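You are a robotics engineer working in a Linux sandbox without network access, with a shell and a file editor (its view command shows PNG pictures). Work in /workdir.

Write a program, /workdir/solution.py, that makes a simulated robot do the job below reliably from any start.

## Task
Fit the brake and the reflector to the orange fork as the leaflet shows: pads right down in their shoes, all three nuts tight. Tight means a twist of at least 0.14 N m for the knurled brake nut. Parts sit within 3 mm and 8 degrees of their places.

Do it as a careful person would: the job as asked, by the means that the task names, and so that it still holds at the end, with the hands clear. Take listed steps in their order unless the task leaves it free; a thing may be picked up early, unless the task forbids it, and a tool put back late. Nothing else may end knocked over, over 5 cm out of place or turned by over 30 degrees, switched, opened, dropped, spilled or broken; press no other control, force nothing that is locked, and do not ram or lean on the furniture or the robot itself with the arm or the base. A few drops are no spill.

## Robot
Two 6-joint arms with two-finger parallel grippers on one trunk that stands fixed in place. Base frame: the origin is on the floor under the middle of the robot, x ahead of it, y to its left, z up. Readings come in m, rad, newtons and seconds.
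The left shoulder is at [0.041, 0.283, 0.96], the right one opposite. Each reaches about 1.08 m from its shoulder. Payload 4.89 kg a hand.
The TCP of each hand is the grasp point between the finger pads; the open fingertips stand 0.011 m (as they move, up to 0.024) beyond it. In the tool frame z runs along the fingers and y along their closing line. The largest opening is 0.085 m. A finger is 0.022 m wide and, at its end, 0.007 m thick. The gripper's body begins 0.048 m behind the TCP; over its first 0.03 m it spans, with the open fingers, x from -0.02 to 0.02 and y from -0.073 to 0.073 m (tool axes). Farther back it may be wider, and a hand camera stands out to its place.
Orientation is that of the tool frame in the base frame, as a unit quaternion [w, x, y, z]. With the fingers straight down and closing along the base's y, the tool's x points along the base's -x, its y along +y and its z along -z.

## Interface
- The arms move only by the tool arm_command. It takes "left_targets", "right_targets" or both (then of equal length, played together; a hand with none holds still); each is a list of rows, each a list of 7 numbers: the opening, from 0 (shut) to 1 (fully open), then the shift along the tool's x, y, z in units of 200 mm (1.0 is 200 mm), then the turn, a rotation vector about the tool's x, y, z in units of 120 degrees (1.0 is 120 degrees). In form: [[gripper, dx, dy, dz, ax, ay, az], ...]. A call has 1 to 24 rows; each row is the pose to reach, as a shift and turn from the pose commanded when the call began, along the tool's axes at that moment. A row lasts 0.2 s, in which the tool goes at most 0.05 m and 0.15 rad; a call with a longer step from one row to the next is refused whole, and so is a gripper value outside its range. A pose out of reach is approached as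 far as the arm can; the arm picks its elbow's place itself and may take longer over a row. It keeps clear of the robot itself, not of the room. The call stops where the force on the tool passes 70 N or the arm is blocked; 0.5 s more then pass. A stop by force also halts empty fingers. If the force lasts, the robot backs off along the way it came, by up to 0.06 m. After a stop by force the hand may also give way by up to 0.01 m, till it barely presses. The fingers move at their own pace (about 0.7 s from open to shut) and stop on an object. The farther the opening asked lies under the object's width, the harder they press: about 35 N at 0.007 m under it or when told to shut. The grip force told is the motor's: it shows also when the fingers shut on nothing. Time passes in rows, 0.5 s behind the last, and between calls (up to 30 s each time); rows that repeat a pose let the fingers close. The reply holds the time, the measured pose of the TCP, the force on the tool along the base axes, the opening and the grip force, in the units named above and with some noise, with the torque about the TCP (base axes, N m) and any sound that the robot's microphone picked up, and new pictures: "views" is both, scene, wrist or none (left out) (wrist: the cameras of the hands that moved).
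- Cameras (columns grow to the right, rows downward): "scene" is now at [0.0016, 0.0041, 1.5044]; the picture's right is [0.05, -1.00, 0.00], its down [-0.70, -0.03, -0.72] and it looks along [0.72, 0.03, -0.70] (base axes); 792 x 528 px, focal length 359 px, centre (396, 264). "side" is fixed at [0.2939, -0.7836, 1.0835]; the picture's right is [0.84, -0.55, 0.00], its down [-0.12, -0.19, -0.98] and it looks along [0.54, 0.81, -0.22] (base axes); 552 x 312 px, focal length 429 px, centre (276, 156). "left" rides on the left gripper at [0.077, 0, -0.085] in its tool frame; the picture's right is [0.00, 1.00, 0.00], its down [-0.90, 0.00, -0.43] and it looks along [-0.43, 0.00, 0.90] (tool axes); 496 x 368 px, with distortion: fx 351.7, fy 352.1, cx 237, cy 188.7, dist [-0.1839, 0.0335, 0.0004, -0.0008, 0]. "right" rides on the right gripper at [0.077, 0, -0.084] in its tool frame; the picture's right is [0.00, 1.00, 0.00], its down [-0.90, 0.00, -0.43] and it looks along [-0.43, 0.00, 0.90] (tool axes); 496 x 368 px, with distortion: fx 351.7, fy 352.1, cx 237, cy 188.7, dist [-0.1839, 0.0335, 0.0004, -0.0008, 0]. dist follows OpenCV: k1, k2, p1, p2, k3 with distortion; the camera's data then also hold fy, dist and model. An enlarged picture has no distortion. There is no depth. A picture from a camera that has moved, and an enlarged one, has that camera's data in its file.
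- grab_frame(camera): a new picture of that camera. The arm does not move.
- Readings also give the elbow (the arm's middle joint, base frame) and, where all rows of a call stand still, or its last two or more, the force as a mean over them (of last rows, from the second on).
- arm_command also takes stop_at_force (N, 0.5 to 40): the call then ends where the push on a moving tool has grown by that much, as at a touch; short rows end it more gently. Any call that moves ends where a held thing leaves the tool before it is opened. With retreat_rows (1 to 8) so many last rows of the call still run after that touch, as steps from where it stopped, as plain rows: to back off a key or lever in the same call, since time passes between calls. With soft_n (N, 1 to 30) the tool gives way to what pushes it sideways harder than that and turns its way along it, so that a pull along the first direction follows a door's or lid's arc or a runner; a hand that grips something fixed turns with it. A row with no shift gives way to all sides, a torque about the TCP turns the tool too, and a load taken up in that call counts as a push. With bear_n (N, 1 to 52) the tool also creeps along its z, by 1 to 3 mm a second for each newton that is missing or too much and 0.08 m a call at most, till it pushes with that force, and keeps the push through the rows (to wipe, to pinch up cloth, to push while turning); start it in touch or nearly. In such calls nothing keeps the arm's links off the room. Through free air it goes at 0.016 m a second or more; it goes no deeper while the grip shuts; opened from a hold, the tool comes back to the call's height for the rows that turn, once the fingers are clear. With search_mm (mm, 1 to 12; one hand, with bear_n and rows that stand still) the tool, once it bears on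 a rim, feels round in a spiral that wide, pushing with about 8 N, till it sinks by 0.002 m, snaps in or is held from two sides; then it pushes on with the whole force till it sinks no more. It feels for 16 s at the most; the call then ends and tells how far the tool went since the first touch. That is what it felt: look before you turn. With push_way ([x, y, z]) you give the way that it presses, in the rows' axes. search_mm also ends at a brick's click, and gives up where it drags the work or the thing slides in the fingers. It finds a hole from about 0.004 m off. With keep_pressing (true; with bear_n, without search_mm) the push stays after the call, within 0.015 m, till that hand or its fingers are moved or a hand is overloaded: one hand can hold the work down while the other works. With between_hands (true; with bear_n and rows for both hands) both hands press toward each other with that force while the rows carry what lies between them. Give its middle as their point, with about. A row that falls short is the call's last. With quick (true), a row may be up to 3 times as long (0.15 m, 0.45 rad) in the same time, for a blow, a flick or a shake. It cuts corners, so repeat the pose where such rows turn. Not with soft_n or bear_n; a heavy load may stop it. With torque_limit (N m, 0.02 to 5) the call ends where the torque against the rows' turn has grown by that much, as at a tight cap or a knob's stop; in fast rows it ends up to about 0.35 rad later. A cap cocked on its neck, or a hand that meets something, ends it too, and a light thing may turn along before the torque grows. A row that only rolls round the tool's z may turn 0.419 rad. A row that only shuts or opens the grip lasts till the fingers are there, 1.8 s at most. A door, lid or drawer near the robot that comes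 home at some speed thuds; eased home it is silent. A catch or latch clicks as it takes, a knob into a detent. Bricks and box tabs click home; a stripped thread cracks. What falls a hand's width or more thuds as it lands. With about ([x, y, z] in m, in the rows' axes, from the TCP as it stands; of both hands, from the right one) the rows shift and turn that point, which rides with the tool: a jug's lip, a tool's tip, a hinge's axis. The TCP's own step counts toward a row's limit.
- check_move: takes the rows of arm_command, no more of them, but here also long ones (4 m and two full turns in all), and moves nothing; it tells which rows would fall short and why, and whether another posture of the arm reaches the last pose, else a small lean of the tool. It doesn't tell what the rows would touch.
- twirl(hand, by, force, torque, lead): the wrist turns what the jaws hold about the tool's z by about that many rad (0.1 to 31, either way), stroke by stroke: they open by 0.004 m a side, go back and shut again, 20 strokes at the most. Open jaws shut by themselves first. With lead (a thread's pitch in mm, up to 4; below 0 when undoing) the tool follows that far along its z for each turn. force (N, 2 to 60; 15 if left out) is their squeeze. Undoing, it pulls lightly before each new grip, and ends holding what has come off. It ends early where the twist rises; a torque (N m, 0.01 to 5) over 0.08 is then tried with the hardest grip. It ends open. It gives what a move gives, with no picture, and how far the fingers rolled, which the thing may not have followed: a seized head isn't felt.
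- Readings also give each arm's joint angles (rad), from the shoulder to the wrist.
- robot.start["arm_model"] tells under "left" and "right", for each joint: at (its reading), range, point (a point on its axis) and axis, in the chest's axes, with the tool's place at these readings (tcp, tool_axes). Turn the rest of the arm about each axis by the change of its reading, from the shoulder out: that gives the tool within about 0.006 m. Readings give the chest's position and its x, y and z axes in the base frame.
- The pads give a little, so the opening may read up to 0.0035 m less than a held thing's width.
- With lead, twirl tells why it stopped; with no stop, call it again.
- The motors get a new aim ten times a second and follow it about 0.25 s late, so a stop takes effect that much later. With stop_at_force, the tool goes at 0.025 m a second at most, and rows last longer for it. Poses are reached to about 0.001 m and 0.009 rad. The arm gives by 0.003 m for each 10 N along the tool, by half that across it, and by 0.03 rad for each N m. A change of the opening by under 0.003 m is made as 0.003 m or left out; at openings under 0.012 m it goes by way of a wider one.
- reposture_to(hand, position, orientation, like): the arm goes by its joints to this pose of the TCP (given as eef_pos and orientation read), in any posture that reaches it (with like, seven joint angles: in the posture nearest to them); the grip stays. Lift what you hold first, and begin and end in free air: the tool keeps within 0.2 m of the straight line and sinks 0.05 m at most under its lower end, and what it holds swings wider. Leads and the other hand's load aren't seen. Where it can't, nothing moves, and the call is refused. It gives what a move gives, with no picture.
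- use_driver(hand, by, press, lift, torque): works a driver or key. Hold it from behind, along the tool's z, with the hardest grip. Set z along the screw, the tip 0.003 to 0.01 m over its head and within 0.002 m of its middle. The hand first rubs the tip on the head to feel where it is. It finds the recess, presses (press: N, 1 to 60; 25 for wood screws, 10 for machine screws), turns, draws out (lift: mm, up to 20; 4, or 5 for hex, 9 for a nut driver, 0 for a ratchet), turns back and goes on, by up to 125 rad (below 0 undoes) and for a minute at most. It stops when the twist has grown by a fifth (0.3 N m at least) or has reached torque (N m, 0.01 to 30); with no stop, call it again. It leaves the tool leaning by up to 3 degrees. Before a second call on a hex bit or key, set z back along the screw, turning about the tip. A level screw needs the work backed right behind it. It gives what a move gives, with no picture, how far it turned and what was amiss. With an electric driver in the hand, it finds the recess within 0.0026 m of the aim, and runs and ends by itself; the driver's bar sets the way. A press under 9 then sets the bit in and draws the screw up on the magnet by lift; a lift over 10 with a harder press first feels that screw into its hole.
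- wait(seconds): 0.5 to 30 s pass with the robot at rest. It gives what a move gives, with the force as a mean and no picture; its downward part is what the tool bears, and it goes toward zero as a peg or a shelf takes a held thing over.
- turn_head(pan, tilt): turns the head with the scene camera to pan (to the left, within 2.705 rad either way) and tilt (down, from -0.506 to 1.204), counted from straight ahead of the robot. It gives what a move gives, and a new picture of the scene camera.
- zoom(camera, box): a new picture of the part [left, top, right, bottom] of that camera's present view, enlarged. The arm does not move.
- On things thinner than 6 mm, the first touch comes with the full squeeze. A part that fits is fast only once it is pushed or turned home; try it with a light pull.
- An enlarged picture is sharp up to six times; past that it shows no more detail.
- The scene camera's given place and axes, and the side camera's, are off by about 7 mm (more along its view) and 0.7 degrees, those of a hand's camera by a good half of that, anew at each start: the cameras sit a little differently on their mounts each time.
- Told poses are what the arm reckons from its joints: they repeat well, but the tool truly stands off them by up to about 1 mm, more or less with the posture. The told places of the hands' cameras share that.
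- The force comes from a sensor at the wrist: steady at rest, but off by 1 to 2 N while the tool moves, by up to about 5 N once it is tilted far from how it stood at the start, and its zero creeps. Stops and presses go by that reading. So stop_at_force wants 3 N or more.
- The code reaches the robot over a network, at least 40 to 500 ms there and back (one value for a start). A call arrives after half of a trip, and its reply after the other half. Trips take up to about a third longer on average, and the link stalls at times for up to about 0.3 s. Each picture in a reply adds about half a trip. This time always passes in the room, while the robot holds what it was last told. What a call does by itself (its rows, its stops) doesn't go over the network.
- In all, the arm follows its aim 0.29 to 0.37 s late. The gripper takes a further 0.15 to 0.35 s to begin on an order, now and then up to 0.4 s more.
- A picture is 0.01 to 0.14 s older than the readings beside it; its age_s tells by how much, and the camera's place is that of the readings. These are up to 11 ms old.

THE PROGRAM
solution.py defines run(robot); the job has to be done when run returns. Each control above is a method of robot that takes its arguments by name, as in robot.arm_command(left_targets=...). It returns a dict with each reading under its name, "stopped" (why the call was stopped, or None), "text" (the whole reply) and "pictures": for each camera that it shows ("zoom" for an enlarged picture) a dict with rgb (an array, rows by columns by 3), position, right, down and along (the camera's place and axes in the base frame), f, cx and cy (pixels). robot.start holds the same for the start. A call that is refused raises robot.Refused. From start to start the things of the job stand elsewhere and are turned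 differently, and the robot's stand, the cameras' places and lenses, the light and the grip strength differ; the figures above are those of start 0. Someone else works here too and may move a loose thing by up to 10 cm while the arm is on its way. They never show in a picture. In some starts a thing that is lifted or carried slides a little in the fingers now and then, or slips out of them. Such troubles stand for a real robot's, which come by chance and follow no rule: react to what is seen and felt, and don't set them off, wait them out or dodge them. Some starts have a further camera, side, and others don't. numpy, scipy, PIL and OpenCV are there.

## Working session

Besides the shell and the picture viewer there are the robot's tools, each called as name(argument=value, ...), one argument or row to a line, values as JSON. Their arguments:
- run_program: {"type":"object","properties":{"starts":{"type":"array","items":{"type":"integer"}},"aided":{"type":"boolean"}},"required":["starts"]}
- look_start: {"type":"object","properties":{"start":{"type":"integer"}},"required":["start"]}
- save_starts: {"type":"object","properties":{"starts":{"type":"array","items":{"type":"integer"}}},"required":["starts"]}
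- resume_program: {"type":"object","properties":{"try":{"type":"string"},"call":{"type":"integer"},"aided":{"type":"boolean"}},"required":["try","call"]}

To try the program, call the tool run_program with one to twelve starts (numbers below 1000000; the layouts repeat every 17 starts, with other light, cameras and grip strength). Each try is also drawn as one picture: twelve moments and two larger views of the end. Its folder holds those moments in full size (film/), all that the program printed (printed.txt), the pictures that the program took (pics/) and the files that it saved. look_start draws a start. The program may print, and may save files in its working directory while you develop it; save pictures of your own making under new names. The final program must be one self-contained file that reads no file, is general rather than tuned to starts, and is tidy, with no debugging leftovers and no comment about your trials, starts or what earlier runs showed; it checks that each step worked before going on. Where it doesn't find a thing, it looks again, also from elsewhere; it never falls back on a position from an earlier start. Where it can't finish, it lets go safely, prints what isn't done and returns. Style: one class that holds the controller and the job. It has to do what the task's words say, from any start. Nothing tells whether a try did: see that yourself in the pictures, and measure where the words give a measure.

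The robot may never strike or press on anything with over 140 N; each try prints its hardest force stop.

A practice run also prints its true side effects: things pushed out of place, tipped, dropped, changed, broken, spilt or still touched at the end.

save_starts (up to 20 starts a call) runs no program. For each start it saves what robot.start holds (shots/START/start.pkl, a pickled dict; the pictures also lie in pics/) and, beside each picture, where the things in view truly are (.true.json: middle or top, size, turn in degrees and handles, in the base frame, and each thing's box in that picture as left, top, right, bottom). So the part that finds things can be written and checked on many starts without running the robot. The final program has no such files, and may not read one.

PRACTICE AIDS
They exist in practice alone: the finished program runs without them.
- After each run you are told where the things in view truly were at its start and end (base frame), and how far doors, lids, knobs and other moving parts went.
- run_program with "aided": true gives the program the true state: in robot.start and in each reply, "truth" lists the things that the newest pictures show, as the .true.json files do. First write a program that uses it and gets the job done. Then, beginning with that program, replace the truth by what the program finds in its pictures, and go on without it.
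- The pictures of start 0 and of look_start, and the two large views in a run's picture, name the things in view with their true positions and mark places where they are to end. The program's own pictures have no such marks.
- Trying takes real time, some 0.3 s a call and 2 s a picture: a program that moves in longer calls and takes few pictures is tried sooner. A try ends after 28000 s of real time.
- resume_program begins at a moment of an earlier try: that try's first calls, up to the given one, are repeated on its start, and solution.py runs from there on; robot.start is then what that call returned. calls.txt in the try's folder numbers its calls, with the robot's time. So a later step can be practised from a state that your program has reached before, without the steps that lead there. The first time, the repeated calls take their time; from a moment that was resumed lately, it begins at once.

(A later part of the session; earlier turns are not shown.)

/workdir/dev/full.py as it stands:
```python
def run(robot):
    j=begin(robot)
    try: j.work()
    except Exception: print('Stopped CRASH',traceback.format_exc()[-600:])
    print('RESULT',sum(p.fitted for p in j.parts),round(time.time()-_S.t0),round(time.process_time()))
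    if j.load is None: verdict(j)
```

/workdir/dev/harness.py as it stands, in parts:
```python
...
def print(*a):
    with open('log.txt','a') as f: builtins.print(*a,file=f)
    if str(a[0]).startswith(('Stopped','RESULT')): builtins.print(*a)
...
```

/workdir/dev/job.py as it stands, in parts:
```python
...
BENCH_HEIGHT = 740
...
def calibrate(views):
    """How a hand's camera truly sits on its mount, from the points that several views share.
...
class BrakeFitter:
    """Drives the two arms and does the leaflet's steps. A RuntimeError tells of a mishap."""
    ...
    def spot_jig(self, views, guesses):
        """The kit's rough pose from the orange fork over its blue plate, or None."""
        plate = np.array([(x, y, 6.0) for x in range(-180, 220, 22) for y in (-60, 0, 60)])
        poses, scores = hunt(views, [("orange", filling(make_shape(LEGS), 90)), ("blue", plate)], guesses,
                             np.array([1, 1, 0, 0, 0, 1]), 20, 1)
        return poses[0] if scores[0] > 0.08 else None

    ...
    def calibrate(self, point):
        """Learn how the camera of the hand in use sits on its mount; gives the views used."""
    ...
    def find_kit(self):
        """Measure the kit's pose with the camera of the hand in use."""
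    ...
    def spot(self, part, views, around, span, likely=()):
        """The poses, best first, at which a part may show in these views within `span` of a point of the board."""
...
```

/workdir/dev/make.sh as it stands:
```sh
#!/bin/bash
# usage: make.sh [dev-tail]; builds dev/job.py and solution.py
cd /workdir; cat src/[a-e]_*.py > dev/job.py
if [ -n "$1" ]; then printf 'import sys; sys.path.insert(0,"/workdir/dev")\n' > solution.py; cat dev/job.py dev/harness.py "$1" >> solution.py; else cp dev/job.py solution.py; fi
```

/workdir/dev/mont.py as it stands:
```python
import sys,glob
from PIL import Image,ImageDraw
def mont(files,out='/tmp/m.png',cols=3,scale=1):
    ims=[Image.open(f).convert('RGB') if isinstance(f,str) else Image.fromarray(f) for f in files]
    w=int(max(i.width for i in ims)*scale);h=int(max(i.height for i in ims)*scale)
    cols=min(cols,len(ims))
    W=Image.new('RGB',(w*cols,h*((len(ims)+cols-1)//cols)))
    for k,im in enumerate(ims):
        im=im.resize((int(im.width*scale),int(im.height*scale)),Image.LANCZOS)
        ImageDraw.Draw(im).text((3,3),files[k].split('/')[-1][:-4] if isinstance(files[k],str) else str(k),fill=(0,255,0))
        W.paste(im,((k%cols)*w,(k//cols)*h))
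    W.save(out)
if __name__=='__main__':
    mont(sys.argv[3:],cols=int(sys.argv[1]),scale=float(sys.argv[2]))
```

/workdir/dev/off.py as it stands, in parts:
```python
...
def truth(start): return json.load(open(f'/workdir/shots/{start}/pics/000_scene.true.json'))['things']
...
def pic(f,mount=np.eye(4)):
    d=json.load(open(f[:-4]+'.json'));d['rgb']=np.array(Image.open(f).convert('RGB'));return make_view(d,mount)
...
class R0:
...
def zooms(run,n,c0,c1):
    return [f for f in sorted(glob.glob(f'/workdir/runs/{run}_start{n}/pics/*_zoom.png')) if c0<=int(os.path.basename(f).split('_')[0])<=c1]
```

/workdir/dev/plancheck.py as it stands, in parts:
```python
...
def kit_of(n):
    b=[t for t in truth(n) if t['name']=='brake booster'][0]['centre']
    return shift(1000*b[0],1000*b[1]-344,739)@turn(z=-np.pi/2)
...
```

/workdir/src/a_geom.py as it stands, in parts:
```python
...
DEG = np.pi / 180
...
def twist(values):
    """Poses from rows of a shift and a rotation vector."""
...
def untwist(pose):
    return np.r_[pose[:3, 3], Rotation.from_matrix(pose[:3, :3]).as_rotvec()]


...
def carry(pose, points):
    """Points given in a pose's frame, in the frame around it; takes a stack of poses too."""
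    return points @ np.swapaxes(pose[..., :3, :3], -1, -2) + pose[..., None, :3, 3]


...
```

```bash
cd /workdir; awk '/START/{s=$2} {print s, $0}' /tmp/plan_all.txt | grep -E "arm" | sed 's/  */ /g' | cut -c1-150
```

```text
0 clamp arm 0.70 l w18 rest [l10 az51 c0.1 sp35][l60 az0 c0.9 sp38][ 30. -22. 2.] 1s
0 clamp arm 0.44 l w18 fork [l38 az0 c0.6 sp33][l38 az0 c0.6 sp69][ 30. -23. 3.] 0s
0 cradle arm 3.24 r w23 fork [l55 az112 c0.5 sp40][l0 az-120 c-0.0 sp38][-7. 4. 14.] 2s
0 pad 0.83 r w12.0 clamp arm [l8 az180 c0.1 sp38][l8 az-0 c0.1 sp37][ 0. 4. 58.] 0s
0 pad 0.56 r w7.9 cradle arm [l0 az-90 c-0.0 sp101][l0 az-90 c-0.0 sp37][ 6. 0. 59.] 0s
1 clamp arm 0.94 r w18 fork [l18 az-50 c-0.3 sp250][l38 az0 c0.6 sp86][ 30. -23. 3.] 0s
1 cradle arm 2.95 l w23 rest [l32 az127 c-0.0 sp140][l45 az-130 c0.7 sp74][-7. 6. 6.] 3s
1 cradle arm 0.94 l w23 fork [l15 az-90 c0.3 sp230][l15 az-90 c0.3 sp83][ 5. -0. 12.] 0s
1 pad 0.96 l w12.0 clamp arm [l15 az180 c0.3 sp174][l15 az-0 c0.3 sp49][ 0. -1. 60.] 0s
1 pad 0.71 l w7.9 cradle arm [l8 az-90 c0.1 sp239][l8 az-90 c0.1 sp34][ 6. -0. 60.] 0s
2 clamp arm 0.89 l w18 fork [l27 az-58 c-0.4 sp153][l38 az0 c0.6 sp99][ 30. -23. 3.] 0s
2 cradle arm 1.08 l w18 rest [l33 az146 c-0.5 sp80][l22 az180 c0.4 sp50][30. 24. -6.] 1s
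2 cradle arm 0.94 l w23 fork [l15 az-90 c0.3 sp174][l15 az-90 c0.3 sp51][ 5. -0. 12.] 1s
2 pad 1.12 l w12.0 clamp arm [l22 az180 c0.4 sp100][l22 az-0 c0.4 sp53][ 0. -1. 60.] 0s
2 pad 1.10 l w7.9 cradle arm [l22 az-90 c0.4 sp217][l22 az-90 c0.4 sp29][ 5. -0. 61.] 0s
3 clamp arm 0.61 l w18 fork [l10 az120 c-0.1 sp82][l38 az0 c0.6 sp77][ 30. -23. 3.] 0s
3 cradle arm 1.32 l w18 board [l8 az-38 c-0.0 sp192][l3 az0 c-0.0 sp264][30. 18. 18.] 3s
3 cradle arm 1.02 l w18 rest [l32 az0 c-0.5 sp368][l22 az180 c0.4 sp48][30. 24. 4.] 2s
3 cradle arm 0.94 l w23 fork [l15 az-90 c0.3 sp180][l15 az-90 c0.3 sp36][ 5. -0. 12.] 0s
3 pad 1.12 l w12.0 clamp arm [l22 az180 c0.4 sp90][l22 az-0 c0.4 sp32][ 0. -1. 60.] 0s
3 pad 1.53 l w7.9 cradle arm [l22 az-90 c0.4 sp210][l22 az-90 c0.4 sp14][ 5. -0. 61.] 0s
4 clamp arm 1.17 l w18 fork [l25 az-85 c-0.4 sp17][l30 az0 c0.5 sp79][ 30. -24. 10.] 0s
4 cradle arm 3.23 l w18 fork [l65 az-38 c0.9 sp376][l8 az0 c0.1 sp28][30. 26. 15.] 1s
4 pad 1.12 l w12.0 clamp arm [l22 az180 c0.4 sp100][l22 az-0 c0.4 sp53][ 0. -1. 60.] 0s
4 pad 1.10 l w7.9 cradle arm [l22 az-90 c0.4 sp217][l22 az-90 c0.4 sp29][ 5. -0. 61.] 0s
5 clamp arm 1.03 r w18 fork [l23 az-9 c-0.4 sp221][l30 az0 c0.5 sp49][ 30. -24. 10.] 0s
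5 cradle arm 1.54 l w18 rest [l33 az-180 c-0.5 sp77][l22 az180 c0.4 sp44][ 30. 26. -15.] 1s
5 cradle arm 1.04 l w23 fork [l22 az-90 c0.4 sp182][l22 az-90 c0.4 sp32][ 5. -0. 13.] 0s
5 pad 1.81 l w12.0 clamp arm [l22 az180 c0.4 sp77][l22 az-0 c0.4 sp9][ 0. -1. 60.] 0s
5 pad 1.32 l w12.0 cradle arm [l22 az0 c0.4 sp253][l22 az0 c0.4 sp40][-0. 3. 61.] 0s
6 clamp arm 0.95 r w18 fork [l18 az-79 c-0.3 sp178][l38 az0 c0.6 sp43][ 30. -23. 3.] 0s
6 cradle arm 1.15 l w23 fork [l17 az-123 c0.3 sp108][l15 az-90 c0.3 sp36][ 5. -0. 12.] 0s
6 pad 1.12 l w12.0 clamp arm [l22 az180 c0.4 sp90][l22 az-0 c0.4 sp32][ 0. -1. 60.] 0s
6 pad 1.53 l w7.9 cradle arm [l22 az-90 c0.4 sp210][l22 az-90 c0.4 sp14][ 5. -0. 61.] 0s
7 clamp arm 0.59 r w18 fork [l19 az77 c0.3 sp260][l30 az0 c0.5 sp68][ 30. -24. 4.] 0s
7 cradle arm 1.14 l w23 fork [l16 az137 c0.3 sp146][l15 az-90 c0.3 sp83][ 5. -0. 12.] 0s
7 pad 0.96 l w12.0 clamp arm [l15 az180 c0.3 sp174][l15 az-0 c0.3 sp49][ 0. -1. 60.] 0s
7 pad 0.71 l w7.9 cradle arm [l8 az-90 c0.1 sp239][l8 az-90 c0.1 sp34][ 6. -0. 60.] 0s
8 clamp arm 0.70 l w18 fork [l10 az127 c-0.1 sp27][l38 az0 c0.6 sp53][ 30. -23. 3.] 0s
8 cradle arm 0.78 l w18 board [l8 az-101 c0.0 sp243][l3 az-120 c0.0 sp217][30. 23. 9.] 4s
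8 cradle arm 1.02 l w18 rest [l33 az-120 c-0.5 sp170][l22 az180 c0.4 sp44][30. 24. 4.] 1s
8 cradle arm 1.04 l w23 fork [l22 az-90 c0.4 sp182][l22 az-90 c0.4 sp32][ 5. -0. 13.] 0s
8 pad 1.81 l w12.0 clamp arm [l22 az180 c0.4 sp77][l22 az-0 c0.4 sp9][ 0. -1. 60.] 0s
8 pad 1.32 l w12.0 cradle arm [l22 az0 c0.4 sp253][l22 az0 c0.4 sp40][-0. 3. 61.] 0s
9 clamp arm 0.80 r w18 fork [l10 az153 c-0.1 sp184][l38 az0 c0.6 sp68][ 30. -23. 3.] 0s
9 cradle arm 1.72 l w23 fork [l55 az56 c0.1 sp336][l22 az-90 c0.4 sp32][ 5. -0. 13.] 0s
9 pad 1.81 l w12.0 clamp arm [l22 az180 c0.4 sp77][l22 az-0 c0.4 sp9][ 0. -1. 60.] 0s
9 pad 1.32 l w12.0 cradle arm [l22 az0 c0.4 sp253][l22 az0 c0.4 sp40][-0. 3. 61.] 0s
10 clamp arm 0.94 r w18 fork [l18 az141 c-0.3 sp195][l38 az0 c0.6 sp57][ 30. -23. 3.] 0s
10 cradle arm 0.98 l w18 board [l8 az-107 c0.0 sp181][l3 az-120 c0.0 sp286][30. 23. 9.] 3s
10 cradle arm 2.92 l w18 fork [l55 az-120 c0.8 sp156][l0 az-180 c-0.0 sp44][30. 24. 12.] 2s
10 pad 0.84 l w12.0 clamp arm [l8 az180 c0.1 sp216][l8 az-0 c0.1 sp45][ 0. 4. 58.] 0s
10 pad 0.56 l w7.9 cradle arm [l0 az-90 c-0.0 sp247][l0 az-90 c-0.0 sp44][-6. 0. 59.] 0s
11 clamp arm 0.91 r w18 fork [l10 az91 c-0.1 sp231][l38 az0 c0.6 sp23][ 30. -23. 3.] 0s
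11 cradle arm 0.51 l w18 board [l29 az74 c0.5 sp168][l28 az180 c0.5 sp54][30. 19. 6.] 2s
11 cradle arm 1.26 l w18 rest [l40 az0 c-0.6 sp328][l15 az180 c0.3 sp31][30. 24. 5.] 1s
11 cradle arm 1.45 l w23 fork [l45 az-75 c0.7 sp175][l45 az-75 c0.7 sp52][ 3. 1. 14.] 0s
11 pad 2.34 r w12.0 clamp arm [l52 az-0 c0.8 sp81][l52 az-0 c0.8 sp44][-0. -3. 67.] 0s
11 pad 1.58 r w12.0 cradle arm [l52 az0 c0.8 sp115][l52 az0 c0.8 sp80][-0. 0. 63.] 0s
12 clamp arm 2.11 r w18 fork [l36 az-38 c0.6 sp252][l38 az0 c0.6 sp61][ 30. -16. 21.] 0s
12 cradle arm 1.31 l w23 fork [l24 az110 c0.4 sp123][l22 az-90 c0.4 sp32][ 5. -0. 13.] 0s
12 pad 1.81 l w12.0 clamp arm [l22 az180 c0.4 sp77][l22 az-0 c0.4 sp9][ 0. -1. 60.] 0s
12 pad 1.32 l w12.0 cradle arm [l22 az0 c0.4 sp253][l22 az0 c0.4 sp40][-0. 3. 61.] 0s
13 clamp arm 0.94 r w18 fork [l18 az30 c-0.3 sp359][l38 az0 c0.6 sp86][ 30. -23. 3.] 1s
13 cradle arm 0.94 l w18 rest [l19 az153 c-0.3 sp185][l38 az180 c0.6 sp29][30. 23. 3.] 2s
13 cradle arm 0.94 l w23 fork [l15 az-90 c0.3 sp230][l15 az-90 c0.3 sp83][ 5. -0. 12.] 0s
13 pad 0.96 l w12.0 clamp arm [l15 az180 c0.3 sp174][l15 az-0 c0.3 sp49][ 0. -1. 60.] 0s
13 pad 0.71 l w7.9 cradle arm [l8 az-90 c0.1 sp239][l8 az-90 c0.1 sp34][ 6. -0. 60.] 0s
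14 clamp arm 0.83 r w18 fork [l12 az-121 c-0.1 sp227][l38 az0 c0.6 sp86][ 30. -23. 3.] 0s
14 cradle arm 1.18 l w23 fork [l21 az89 c0.2 sp238][l15 az-90 c0.3 sp83][ 5. -0. 12.] 1s
14 pad 0.96 l w12.0 clamp arm [l15 az180 c0.3 sp174][l15 az-0 c0.3 sp49][ 0. -1. 60.] 0s
14 pad 0.71 l w7.9 cradle arm [l8 az-90 c0.1 sp239][l8 az-90 c0.1 sp34][ 6. -0. 60.] 0s
15 clamp arm 0.91 l w18 fork [l28 az-25 c-0.4 sp136][l38 az0 c0.6 sp99][ 30. -23. 3.] 0s
15 cradle arm 1.03 l w18 rest [l33 az-126 c-0.5 sp127][l22 az180 c0.4 sp49][30. 24. 4.] 1s
15 cradle arm 0.94 l w23 fork [l15 az-90 c0.3 sp174][l15 az-90 c0.3 sp51][ 5. -0. 12.] 0s
15 pad 1.12 l w12.0 clamp arm [l22 az180 c0.4 sp100][l22 az-0 c0.4 sp53][ 0. -1. 60.] 0s
15 pad 1.10 l w7.9 cradle arm [l22 az-90 c0.4 sp217][l22 az-90 c0.4 sp29][ 5. -0. 61.] 0s
16 clamp arm 3.47 r w18 fork [l12 az-6 c-0.2 sp239][l52 az0 c0.8 sp3][ 30. -19. 22.] 1s
16 cradle arm 1.50 l w18 rest [l26 az175 c-0.4 sp127][l30 az180 c0.5 sp14][ 30. 24. -16.] 3s
16 cradle arm 0.94 l w23 fork [l15 az-90 c0.3 sp165][l15 az-90 c0.3 sp64][ 5. -0. 12.] 0s
16 pad 1.91 l w7.9 clamp arm [l52 az90 c0.8 sp164][l52 az-90 c0.8 sp27][-1. 0. 67.] 0s
16 pad 0.93 l w7.9 cradle arm [l15 az-90 c0.3 sp218][l15 az-90 c0.3 sp32][ 5. -0. 60.] 0s
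```

```bash
cd /workdir; awk '/START/{s=$2} {print s, $0}' /tmp/plan_all.txt | grep -vE "arm " | awk '$1==0||$1==2||$1==11||$1==12||$1==13' | sed 's/  */ /g' | cut -c1-150; grep START /tmp/plan_all.txt | tr '\n' ';'
```

```text
0 START 0 [885. -35. 739.]
0 washer 0.49 r w18 fork [l30 az157 c0.5 sp60][l30 az-15 c0.5 sp61][-0. -4. 6.] 1s
0 washer 0.49 r w18 fork [l30 az-165 c0.5 sp34][l30 az0 c0.5 sp152][-0. 4. 6.] 1s
0 sleeve 0.58 r w14 fork [l22 az-23 c0.4 sp146][l22 az-23 c0.4 sp31][-0. 5. 13.] 3s
0 sleeve 0.58 r w14 fork [l22 az45 c0.4 sp210][l22 az-23 c0.4 sp104][-0. 5. 13.] 3s
0 booster 1.81 l w18.5 fork [l38 az-90 c0.6 sp149][l38 az-90 c0.6 sp79][ 34. -50. 11.] 0s
0 nut 0.30 l w18 fork [l30 az15 c0.5 sp161][l30 az-38 c0.5 sp63][0. 3. 8.] 1s
0 strokes left swing 40 lean 24 az -30 camz -0.4 spare 37 0s
0 nut 0.27 l w18 fork [l22 az15 c0.4 sp110][l22 az-45 c0.4 sp104][-0. -0. 9.] 1s
0 strokes left swing 40 lean 0 az -180 camz 0.0 spare 7 1s
0 reflector 0.88 r w52 fork [l30 az90 c0.5 sp92][l30 az90 c0.5 sp93][36. 0. 6.] 0s
0 nut 0.27 r w18 fork [l22 az157 c0.4 sp136][l22 az-45 c0.4 sp100][-0. -0. 9.] 1s
0 strokes right swing 40 lean 6 az -50 camz 0.1 spare 66 1s
2 START 2 [935. 115. 739.]
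2 washer 0.49 l w18 fork [l30 az15 c0.5 sp288][l30 az-60 c0.5 sp42][-0. -4. 6.] 1s
2 washer 0.49 l w18 fork [l30 az-165 c0.5 sp62][l30 az-75 c0.5 sp100][-0. 4. 6.] 1s
2 sleeve 0.59 l w14 fork [l22 az-158 c0.4 sp60][l22 az-45 c0.4 sp34][-0. -5. 13.] 3s
2 sleeve 0.59 l w14 fork [l22 az23 c0.4 sp190][l22 az-75 c0.4 sp82][-0. 5. 13.] 4s
2 booster 1.61 l w18.5 fork [l38 az-90 c0.6 sp72][l38 az-90 c0.6 sp77][ 34. -50. 11.] 0s
2 nut 0.27 l w18 fork [l22 az-165 c0.4 sp42][l22 az-23 c0.4 sp46][-0. 0. 9.] 1s
2 strokes left swing 40 lean 24 az -20 camz -0.4 spare 50 0s
2 nut 0.27 l w18 fork [l22 az15 c0.4 sp169][l22 az-45 c0.4 sp117][-0. -0. 9.] 1s
2 strokes left swing 40 lean 0 az -180 camz 0.0 spare 25 1s
2 reflector 1.19 r w52 fork [l30 az90 c0.5 sp50][l30 az90 c0.5 sp17][36. 0. 6.] 0s
2 nut 0.28 r w18 fork [l30 az-23 c0.5 sp182][l30 az75 c0.5 sp34][-0. 4. 10.] 1s
2 strokes right swing 40 lean 48 az 55 camz -0.7 spare 102 1s
11 START 11 [985. 15. 739.]
11 pad 0.15 l w7.9 pocket [l15 az-90 c0.3 sp153][l15 az90 c0.3 sp111][ 0. -0. 53.] 0s
11 washer 0.72 r w18 fork [l52 az-23 c0.8 sp104][l52 az38 c0.8 sp26][-0. 2. 7.] 0s
11 washer 0.49 r w18 fork [l30 az82 c0.5 sp131][l30 az-0 c0.5 sp39][-0. -4. 6.] 1s
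11 sleeve 1.00 r w14 fork [l52 az-15 c0.8 sp81][l52 az37 c0.8 sp26][-0. -2. 15.] 2s
11 sleeve 0.62 r w14 fork [l30 az52 c0.5 sp117][l30 az-0 c0.5 sp39][-0. -4. 14.] 3s
11 booster 3.46 l w18.5 fork [l38 az-75 c0.6 sp86][l38 az-75 c0.6 sp30][ 47. -47. 11.] 0s
11 nut 0.96 l w18 fork [l52 az15 c0.8 sp132][l52 az-30 c0.8 sp42][-0. -3. 13.] 0s
11 strokes left swing 35 lean 54 az -25 camz -0.8 spare 44 0s
11 nut 0.30 l w18 fork [l30 az-75 c0.5 sp96][l30 az-30 c0.5 sp65][-0. 4. 12.] 1s
11 strokes left swing 40 lean 24 az -25 camz -0.4 spare 44 0s
11 reflector 3.74 r w36 fork [l15 az0 c-0.3 sp82][l15 az0 c-0.3 sp43][ 46. -19. 7.] 0s
11 nut 0.28 r w18 fork [l30 az-75 c0.5 sp88][l30 az60 c0.5 sp37][-0. 4. 10.] 1s
11 strokes right swing 35 lean 48 az 50 camz -0.7 spare 89 0s
12 START 12 [935. 15. 739.]
12 washer 0.51 l w18 fork [l30 az15 c0.5 sp240][l30 az-38 c0.5 sp32][-0. -4. 6.] 1s
12 washer 0.49 l w18 fork [l30 az-98 c0.5 sp174][l30 az-75 c0.5 sp71][-0. 4. 6.] 1s
12 sleeve 0.62 l w14 fork [l30 az15 c0.5 sp192][l30 az-37 c0.5 sp32][-0. 4. 14.] 2s
12 sleeve 0.59 l w14 fork [l22 az23 c0.4 sp141][l22 az-75 c0.4 sp51][-0. 5. 13.] 3s
12 booster 1.61 l w18.5 fork [l38 az-90 c0.6 sp92][l38 az-90 c0.6 sp50][ 34. -50. 11.] 0s
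12 nut 0.31 l w18 fork [l37 az-98 c0.6 sp132][l38 az-30 c0.6 sp57][-0. 3. 12.] 1s
12 strokes left swing 40 lean 36 az -25 camz -0.6 spare 54 0s
12 nut 0.27 l w18 fork [l22 az-98 c0.4 sp92][l22 az-30 c0.4 sp86][-0. 0. 9.] 1s
12 strokes left swing 40 lean 6 az -25 camz -0.1 spare 14 1s
12 reflector 0.88 r w52 fork [l30 az90 c0.5 sp48][l30 az90 c0.5 sp37][36. 0. 6.] 0s
12 nut 0.27 r w18 fork [l22 az-165 c0.4 sp47][l22 az75 c0.4 sp47][-0. 0. 9.] 1s
12 strokes right swing 35 lean 30 az 60 camz 0.5 spare 86 1s
13 START 13 [885. 65. 739.]
13 washer 0.49 l w18 fork [l30 az15 c0.5 sp310][l30 az-60 c0.5 sp77][-0. -4. 6.] 1s
13 washer 0.49 l w18 fork [l30 az-165 c0.5 sp93][l30 az-98 c0.5 sp89][-0. 4. 6.] 1s
13 sleeve 0.59 l w14 fork [l22 az-158 c0.4 sp95][l22 az15 c0.4 sp53][-0. -5. 13.] 3s
13 sleeve 0.59 l w14 fork [l22 az23 c0.4 sp211][l22 az-98 c0.4 sp81][-0. 5. 13.] 3s
13 booster 1.48 l w18.5 fork [l38 az-90 c0.6 sp133][l38 az-90 c0.6 sp113][ 34. -50. 11.] 1s
13 nut 0.27 l w18 fork [l22 az15 c0.4 sp210][l22 az-45 c0.4 sp68][-0. -0. 9.] 1s
13 strokes left swing 40 lean 12 az -20 camz -0.2 spare 30 1s
13 nut 0.27 l w18 fork [l22 az-165 c0.4 sp45][l22 az45 c0.4 sp87][-0. 0. 9.] 1s
13 strokes left swing 40 lean 0 az -180 camz 0.0 spare 52 1s
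13 reflector 0.88 r w52 fork [l30 az90 c0.5 sp101][l30 az90 c0.5 sp77][36. 0. 6.] 0s
13 nut 0.27 r w18 fork [l22 az-165 c0.4 sp74][l22 az75 c0.4 sp82][-0. 0. 9.] 1s
13 strokes right swing 40 lean 6 az 90 camz 0.1 spare 31 1s
START 0 [885. -35. 739.];START 1 [885.  65. 739.];START 2 [935. 115. 739.];START 3 [935.  65. 739.];START 4 [935. 115. 739.];START 5 [935.  15. 739.];START 6 [935.  65. 739.];START 7 [885.  65. 739.];START 8 [935.  15. 739.];START 9 [935.  15. 739.];START 10 [885. 115. 739.];START 11 [985.  15. 739.];START 12 [935.  15. 739.];START 13 [885.  65. 739.];START 14 [885.  65. 739.];START 15 [935. 115. 739.];START 16 [935. 165. 739.];
```

```bash
cd /workdir; head -30 runs/024_start3/log.txt | cut -c1-160; ls runs/024_start3/pics | head -60 | tr '\n' ' '; ls runs/024_start3/state*; head -50 runs/024_start3/calls.txt | cut -c1-100
```

```text
19 t=29 calibrate :  gap 85.3 F [ 0.2 -0.2 -0.3] (14s)
36 t=52 calibrate :  gap 85.3 F [-1.  -0.8 -1.1] (15s)
  fit001 find_kit q=0.58 [-9.1  1.9 -1.4 -0.   0.   0.6]
  fit002 find_kit q=0.57 [ 0.   0.1 -0.2 -0.   0.   0.1]
42 t=62 find_kit :  gap 85.3 F [-0.9  0.  -1. ] (9s)
  fit003 spot q=0.20 [ 8.4  0.9  1.1  4.8 -1.4 -3.2]
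  fit004 spot q=0.11 [ 1.2 -4.4  3.3  4.4  1.2 -0.5]
  fit005 spot q=0.13 [  2.1   0.3   2.8 -14.6   4.3  -4. ]
42 t=62 spot clamp arm: False gap 85.3 F [-0.9  0.  -1. ] (12s)
  fit006 spot q=0.61 [ 5.8 -6.1 -0.7  4.3 -1.6  7.9]
  fit007 spot q=0.19 [-1.3 -0.8  1.   0.8  3.  -0.3]
  fit008 spot q=0.27 [-0.2  1.8 -0.3  7.1 -0.   2.3]
42 t=62 spot cradle arm: True gap 85.3 F [-0.9  0.  -1. ] (20s)
42 t=62 survey :  gap 85.3 F [-0.9  0.  -1. ] (79s)
  fit009 search q=0.10 [-3.4  7.  -1.8 -0.   2.   0.7]
  fit010 spot q=0.18 [  0.9   5.   -1.2 -10.2  -5.4  -0.2]
  fit011 spot q=0.17 [-5.8  0.2  2.1  0.7  0.6  0.9]
  fit012 spot q=0.12 [-0.  -2.9 -1.6  4.3 -2.9  0.4]
49 t=85 spot clamp arm: False gap 85.3 F [-0.3 -0.2 -0.3] (5s)
  fit013 search q=0.07 [ 1.7  2.  -1.  -0.2 -0.1  5.8]
  fit014 spot q=0.16 [  3.    1.7   3.4 -13.6  -0.9  -0.3]
  fit015 spot q=0.18 [-0.2 -3.3 -1.  -1.5 -0.8  0.5]
  fit016 spot q=0.11 [  1.8  -0.8   2.6 -14.3  -3.9  -1. ]
55 t=96 spot clamp arm: False gap 85.3 F [ 0.1 -0.2 -0.3] (6s)
  fit017 search q=0.06 [ 1.2  0.2 -0.3 -0.2  0.7  2.1]
  fit018 spot q=0.14 [ 0.4 -1.7  0.6 -6.3 -2.4 -0.2]
  fit019 spot q=0.16 [ 0.7 -2.1  2.2  2.6  2.9  0.8]
  fit020 spot q=0.14 [-0.9 -2.2 -1.4 -4.6 -0.3  1.4]
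61 t=107 spot clamp arm: False gap 85.3 F [-1.1 -1.2  0.8] (4s)
  fit021 search q=0.07 [ 3.3  3.6 -1.7 -0.9  0.6 -0.5]
000_left.json 000_left.png 000_right.json 000_right.png 000_scene.json 000_scene.png 000_side.json 000_side.png 004_scene.json 004_scene.png 006_zoom.json 006_zoom.png 008_zoom.json 008_zoom.png 011_zoom.json 011_zoom.png 013_zoom.json 013_zoom.png 015_zoom.json 015_zoom.png 018_zoom.json 018_zoom.png 020_zoom.json 020_zoom.png 022_zoom.json 022_zoom.png 027_zoom.json 027_zoom.png 029_zoom.json 029_zoom.png 031_zoom.json 031_zoom.png 034_zoom.json 034_zoom.png 036_zoom.json 036_zoom.png 039_zoom.json 039_zoom.png 041_zoom.json 041_zoom.png 044_zoom.json 044_zoom.png 046_zoom.json 046_zoom.png 049_zoom.json 049_zoom.png 051_zoom.json 051_zoom.png 055_zoom.json 055_zoom.png 058_zoom.json 058_zoom.png 060_zoom.json 060_zoom.png 063_zoom.json 063_zoom.png 065_zoom.json 065_zoom.png 068_zoom.json 068_zoom.png 1 4.7 s arm_command
2 9.2 s arm_command
3 10.4 s turn_head
4 13.8 s arm_command
5 14.0 s zoom
6 15.4 s arm_command
7 15.4 s zoom
8 16.7 s arm_command
9 16.8 s zoom
10 18.1 s arm_command
11 18.2 s zoom
12 19.9 s arm_command
13 20.0 s zoom
14 23.9 s arm_command
15 24.0 s zoom
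16 26.1 s arm_command
17 26.1 s zoom
18 28.9 s arm_command
19 28.9 s zoom
20 32.6 s arm_command
21 34.7 s arm_command
22 34.7 s zoom
23 37.0 s arm_command
24 37.0 s zoom
25 39.2 s arm_command
26 39.3 s zoom
27 40.6 s arm_command
28 40.7 s zoom
29 42.4 s arm_command
30 42.5 s zoom
31 46.4 s arm_command
32 46.5 s zoom
33 49.2 s arm_command
34 49.3 s zoom
35 52.0 s arm_command
36 52.0 s zoom
37 56.8 s arm_command
38 56.9 s zoom
39 58.6 s arm_command
40 58.7 s zoom
41 61.5 s arm_command
42 61.6 s zoom
43 75.5 s arm_command
44 78.7 s arm_command
45 78.8 s zoom
46 81.4 s arm_command
47 81.5 s zoom
48 85.4 s arm_command
49 85.5 s zoom
50 90.4 s arm_commandls: cannot access 'runs/024_start3/state*': No such file or directory
```

```bash
cd /workdir; cat runs/024_start3/pics/006_zoom.json; echo; ls runs/024_start3 | grep -v "^f[0-9]" | head -20; cat > dev/spotcheck.py <<'E'
from off import *
from plancheck import kit_of
def one(a):
    run,n=a;L=[f'START {n}'];j=BrakeFitter(R0(n));t=time.time()
    sc=sorted(glob.glob(f'/workdir/runs/{run}_start{n}/pics/*_scene.png'))[1]
    guesses = twist([(x, y, BENCH_HEIGHT, 0, 0, angle * DEG) for x in range(550, 1200, 25) for y in range(-450, 451, 30) for angle in range(0, 360, 12)])
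    H=job.hunt
    def hunt2(*a,**k):
        r=H(*a,**k);L.append(f'   hunt {np.round(r[1],3)}');return r
    job.hunt=hunt2
    K=j.spot_jig([pic(sc)],guesses);true=kit_of(n)
    L.append(f' jig {untwist(inv(true)@K) if K is not None else None} {time.time()-t:.0f}s')
    Z=zooms(run,n,0,999);V={}
    for h,fs in (('right',Z[:8]),('left',Z[8:16])):
        vs=[pic(f) for f in fs];m=calibrate(vs)[0];j.mount[h]=m;V[h]=[pic(f,m) for f in fs]
    vs=[pic(f,j.mount['left']) for f in Z[16:19]];j.kit=K;j.hand='left'
    j.inspect=lambda *a:vs
    j.find_kit();L.append(f' kit {untwist(inv(true)@j.kit)}')
    for arm,hand,x in zip(j.arms,('right','left'),(270,-320)):
        t=time.time();P=j.spot(arm,V[hand],np.array([x,-150]),170)
        tr=[t for t in truth(n) if t['name'].startswith(arm.name[:5])][0];c=(arm.shape.points.min(0)+arm.shape.points.max(0))/2
        L.append(f' {arm.name} {len(P)} '+(f'err {carry(j.kit@P[0],c[None])[0]-1000*np.array(tr["centre"])}' if P else '')+f' {time.time()-t:.0f}s')
        arm.pose=P[0] if P else None
    job.hunt=H
    return '\n'.join(L)
if __name__=='__main__':
    from multiprocessing import Pool
    for r in Pool(2).imap(one,[(sys.argv[1],int(x)) for x in sys.argv[2:]]): print(r,flush=True)
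E
cd dev; OMP_NUM_THREADS=1 timeout 570 python3 spotcheck.py 024 3 0 1 2 4 5 6 7 10 11 12 16 2>&1 | tail -120
```

```text
{"position": [0.7748, -0.1289, 1.0069], "right": [0.642, -0.7667, -0.0022], "down": [-0.7667, -0.6421, 0.0084], "along": [-0.0079, -0.0038, -1.0], "f": 291.6, "cx": 233.1, "cy": 190.0, "age_s": 0.022}
calls.txt
film
film.png
log.txt
pics
printed.txt
solution.py
START 3
   hunt [0.21]
 jig [-5.33 11.91  1.    0.    0.    0.01] 1s
   hunt [0.15]
 kit [ 0.59  0.39 -0.52 -0.    0.    0.  ]
   hunt [0.09 0.09 0.09 0.09 0.09 0.09]
 clamp arm 1 err [-0.81  0.79  0.57] 7s
   hunt [0.23 0.2  0.19 0.19 0.19 0.19]
 cradle arm 1 err [-0.26 -0.57  0.99] 8s
START 0
   hunt [0.24]
 jig [14.1  -0.3   1.    0.    0.   -0.01] 1s
   hunt [0.15]
 kit [-2.28  1.05 -1.01  0.    0.   -0.  ]
   hunt [0.18 0.18 0.17 0.17 0.17 0.16]
 clamp arm 1 err [-0.86 -0.68  0.85] 10s
   hunt [0.2  0.17 0.17 0.17 0.16 0.16]
 cradle arm 1 err [-0.22  2.56  0.54] 10s
START 1
   hunt [0.23]
 jig [0.43 9.85 1.   0.   0.   0.01] 1s
   hunt [0.14]
 kit [ 0.35 -0.65 -0.86 -0.    0.   -0.  ]
   hunt [0.17 0.17 0.17 0.16 0.16 0.15]
 clamp arm 1 err [-0.42  0.36  0.77] 9s
   hunt [0.25 0.19 0.19 0.18 0.18 0.18]
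 cradle arm 1 err [-0.83 -0.2   0.45] 9s
START 2
   hunt [0.24]
 jig [17.31  4.13  1.    0.    0.   -0.03] 1s
   hunt [0.16]
 kit [ 0.59  0.42 -0.03 -0.    0.    0.  ]
   hunt [0.2  0.19 0.17 0.17 0.17 0.17]
 clamp arm 1 err [0.33 0.1  0.8 ] 10s
   hunt [0.2  0.17 0.16 0.15 0.15 0.15]
 cradle arm 1 err [0.08 0.9  0.75] 9s
START 4
   hunt [0.18]
 jig [ 3.46 -3.42  1.    0.    0.    0.  ] 1s
   hunt [0.16]
 kit [ 0.09  0.13 -0.22 -0.    0.   -0.  ]
   hunt [0.18 0.17 0.16 0.16 0.16 0.15]
 clamp arm 1 err [0.32 0.06 0.37] 12s
   hunt [0.23 0.17 0.16 0.16 0.16 0.15]
 cradle arm 1 err [0.34 0.07 1.39] 9s
START 5
   hunt [0.23]
 jig [  6.43 -12.69   1.     0.     0.    -0.01] 1s
   hunt [0.18]
 kit [ 0.15  0.38 -0.18 -0.    0.   -0.01]
   hunt [0.11 0.11 0.11 0.1  0.1  0.1 ]
 clamp arm 0  8s
   hunt [0.23 0.18 0.18 0.17 0.17 0.16]
 cradle arm 1 err [-0.95  0.61  1.45] 9s
START 6
   hunt [0.2]
 jig [8.84 4.2  1.   0.   0.   0.01] 1s
   hunt [0.17]
 kit [-1.29  1.15 -1.46 -0.    0.    0.  ]
   hunt [0.2  0.18 0.17 0.17 0.16 0.16]
 clamp arm 1 err [ 0.42 -0.15  0.68] 9s
   hunt [0.23 0.18 0.18 0.17 0.17 0.15]
 cradle arm 1 err [ 1.41  0.8  -0.56] 8s
START 7
   hunt [0.17]
 jig [ 10.34 -40.98   1.     0.     0.     0.01] 1s
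   hunt [0.16]
 kit [ 0.17  0.13 -1.47  0.    0.   -0.  ]
   hunt [0.2  0.16 0.15 0.15 0.14 0.14]
 clamp arm 1 err [-0.3  -0.13 -0.78] 9s
   hunt [0.18 0.16 0.15 0.14 0.14 0.14]
 cradle arm 1 err [-0.33 -2.48  5.93] 8s
START 10
   hunt [0.25]
 jig [-5.55 -3.03  1.    0.    0.   -0.  ] 1s
   hunt [0.15]
 kit [ 0.29  0.09 -0.41  0.    0.   -0.  ]
   hunt [0.23 0.18 0.18 0.17 0.16 0.15]
 clamp arm 1 err [-0.9  -0.3   1.11] 9s
   hunt [0.22 0.18 0.18 0.17 0.17 0.17]
 cradle arm 1 err [-0.42 -0.12  1.17] 11s
START 11
   hunt [0.19]
 jig [10.34  5.66  1.    0.    0.    0.  ] 1s
   hunt [0.2]
 kit [-0.33 -0.21 -1.43  0.    0.   -0.  ]
   hunt [0.18 0.16 0.15 0.14 0.14 0.14]
 clamp arm 3 err [-1.29  0.04  0.3 ] 9s
   hunt [0.2  0.14 0.14 0.14 0.13 0.13]
 cradle arm 1 err [-0.53 -0.12  0.29] 8s
START 12
   hunt [0.2]
 jig [ 3.88 -7.43  1.    0.    0.    0.01] 1s
   hunt [0.17]
 kit [ 0.59  0.07  0.24 -0.    0.   -0.  ]
   hunt [0.24 0.24 0.2  0.18 0.18 0.17]
 clamp arm 2 err [-0.15 -0.83  0.23] 9s
   hunt [0.22 0.2  0.18 0.18 0.18 0.16]
 cradle arm 1 err [-1.3  -0.16  0.74] 9s
START 16
   hunt [0.18]
 jig [  3.19 -10.42   1.     0.     0.    -0.01] 1s
   hunt [0.17]
 kit [ 0.96 -0.32 -0.29 -0.    0.    0.  ]
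   hunt [0.12 0.11 0.1  0.1  0.09 0.09]
 clamp arm 0  8s
   hunt [0.23 0.16 0.16 0.16 0.16 0.16]
 cradle arm 1 err [-0.84 -0.7   0.43] 9s
```

```bash
cd /workdir/dev; python3 - <<'E'
from off import *
fs=[]
for n in (5,16):
    Z=zooms('024',n,0,999);fs+=[Z[0],Z[1],Z[2],Z[3]]
    print([ (t['name'],t['centre'],t['yaw'],t['tilt']) for t in truth(n) if 'arm' in t['name']])
print([ (t['name'],t['centre'],t['yaw'],t['tilt']) for t in truth(7) if 'arm' in t['name']])
Z=zooms('024',7,0,999);fs+=Z[8:12]
import subprocess;subprocess.run(['python3','mont.py','4','0.8']+fs)
E
```

```text
[('cradle brake arm', [0.76, 0.319, 0.743], 78.0, 55), ('clamp brake arm', [0.861, -0.406, 0.738], 100.0, 52)]
[('cradle brake arm', [0.755, 0.436, 0.743], 68.0, 55), ('clamp brake arm', [0.791, -0.239, 0.742], 124.0, 62)]
[('cradle brake arm', [0.737, 0.343, 0.77], 122.0, 4), ('clamp brake arm', [0.761, -0.267, 0.77], -13.0, 11)]
```

View /tmp/m.png

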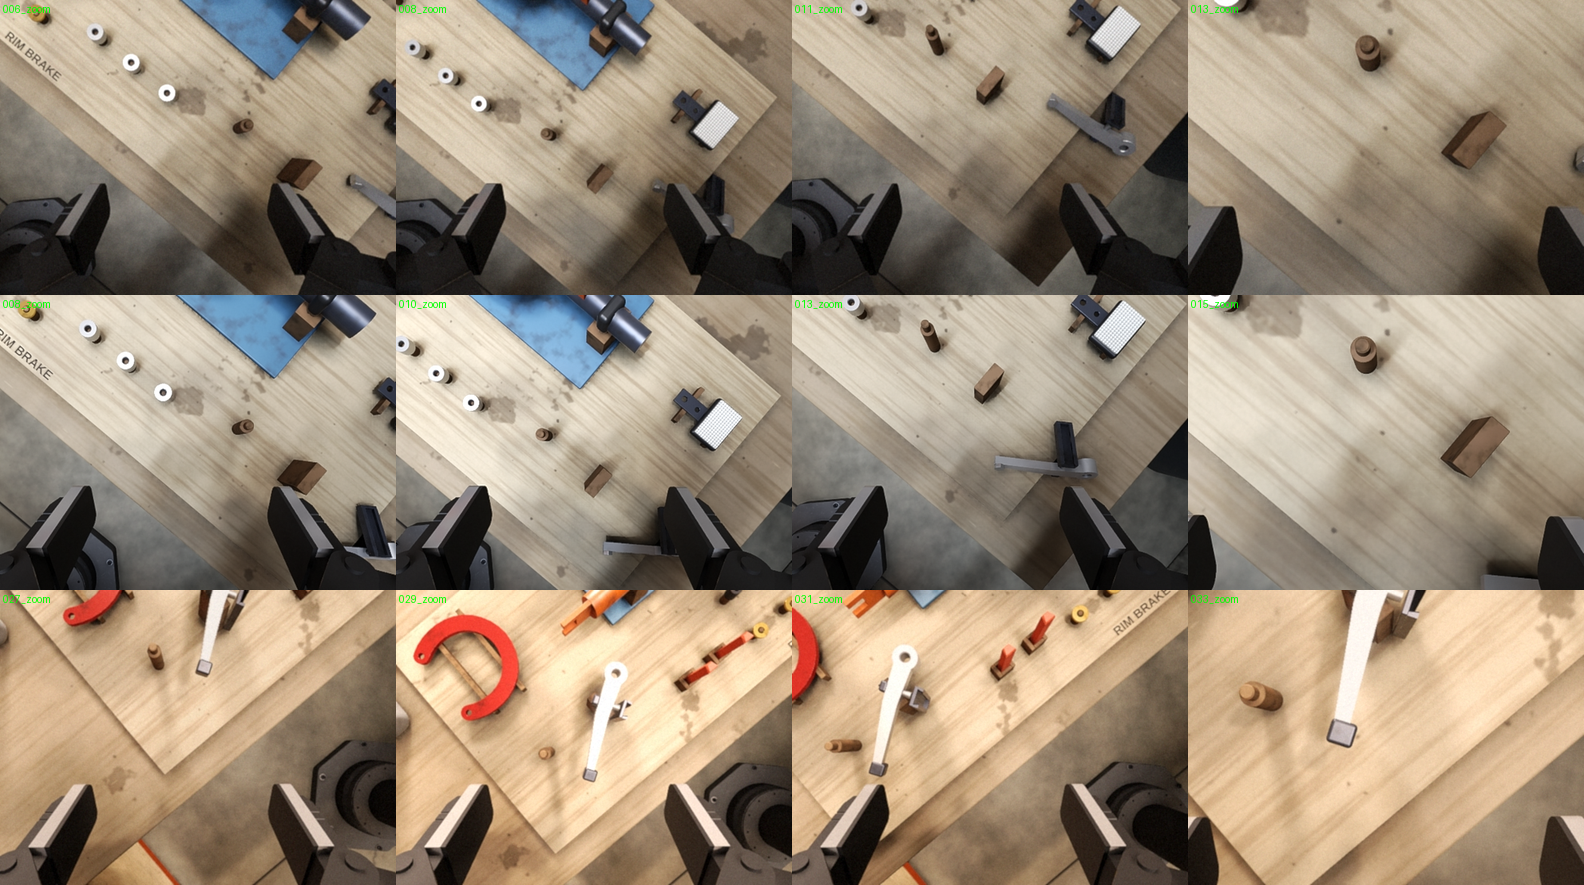

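```bash
cd /workdir; dev/make.sh dev/full.py; python3 -c "import ast;ast.parse(open('solution.py').read())"
```

```text
(no output)
```

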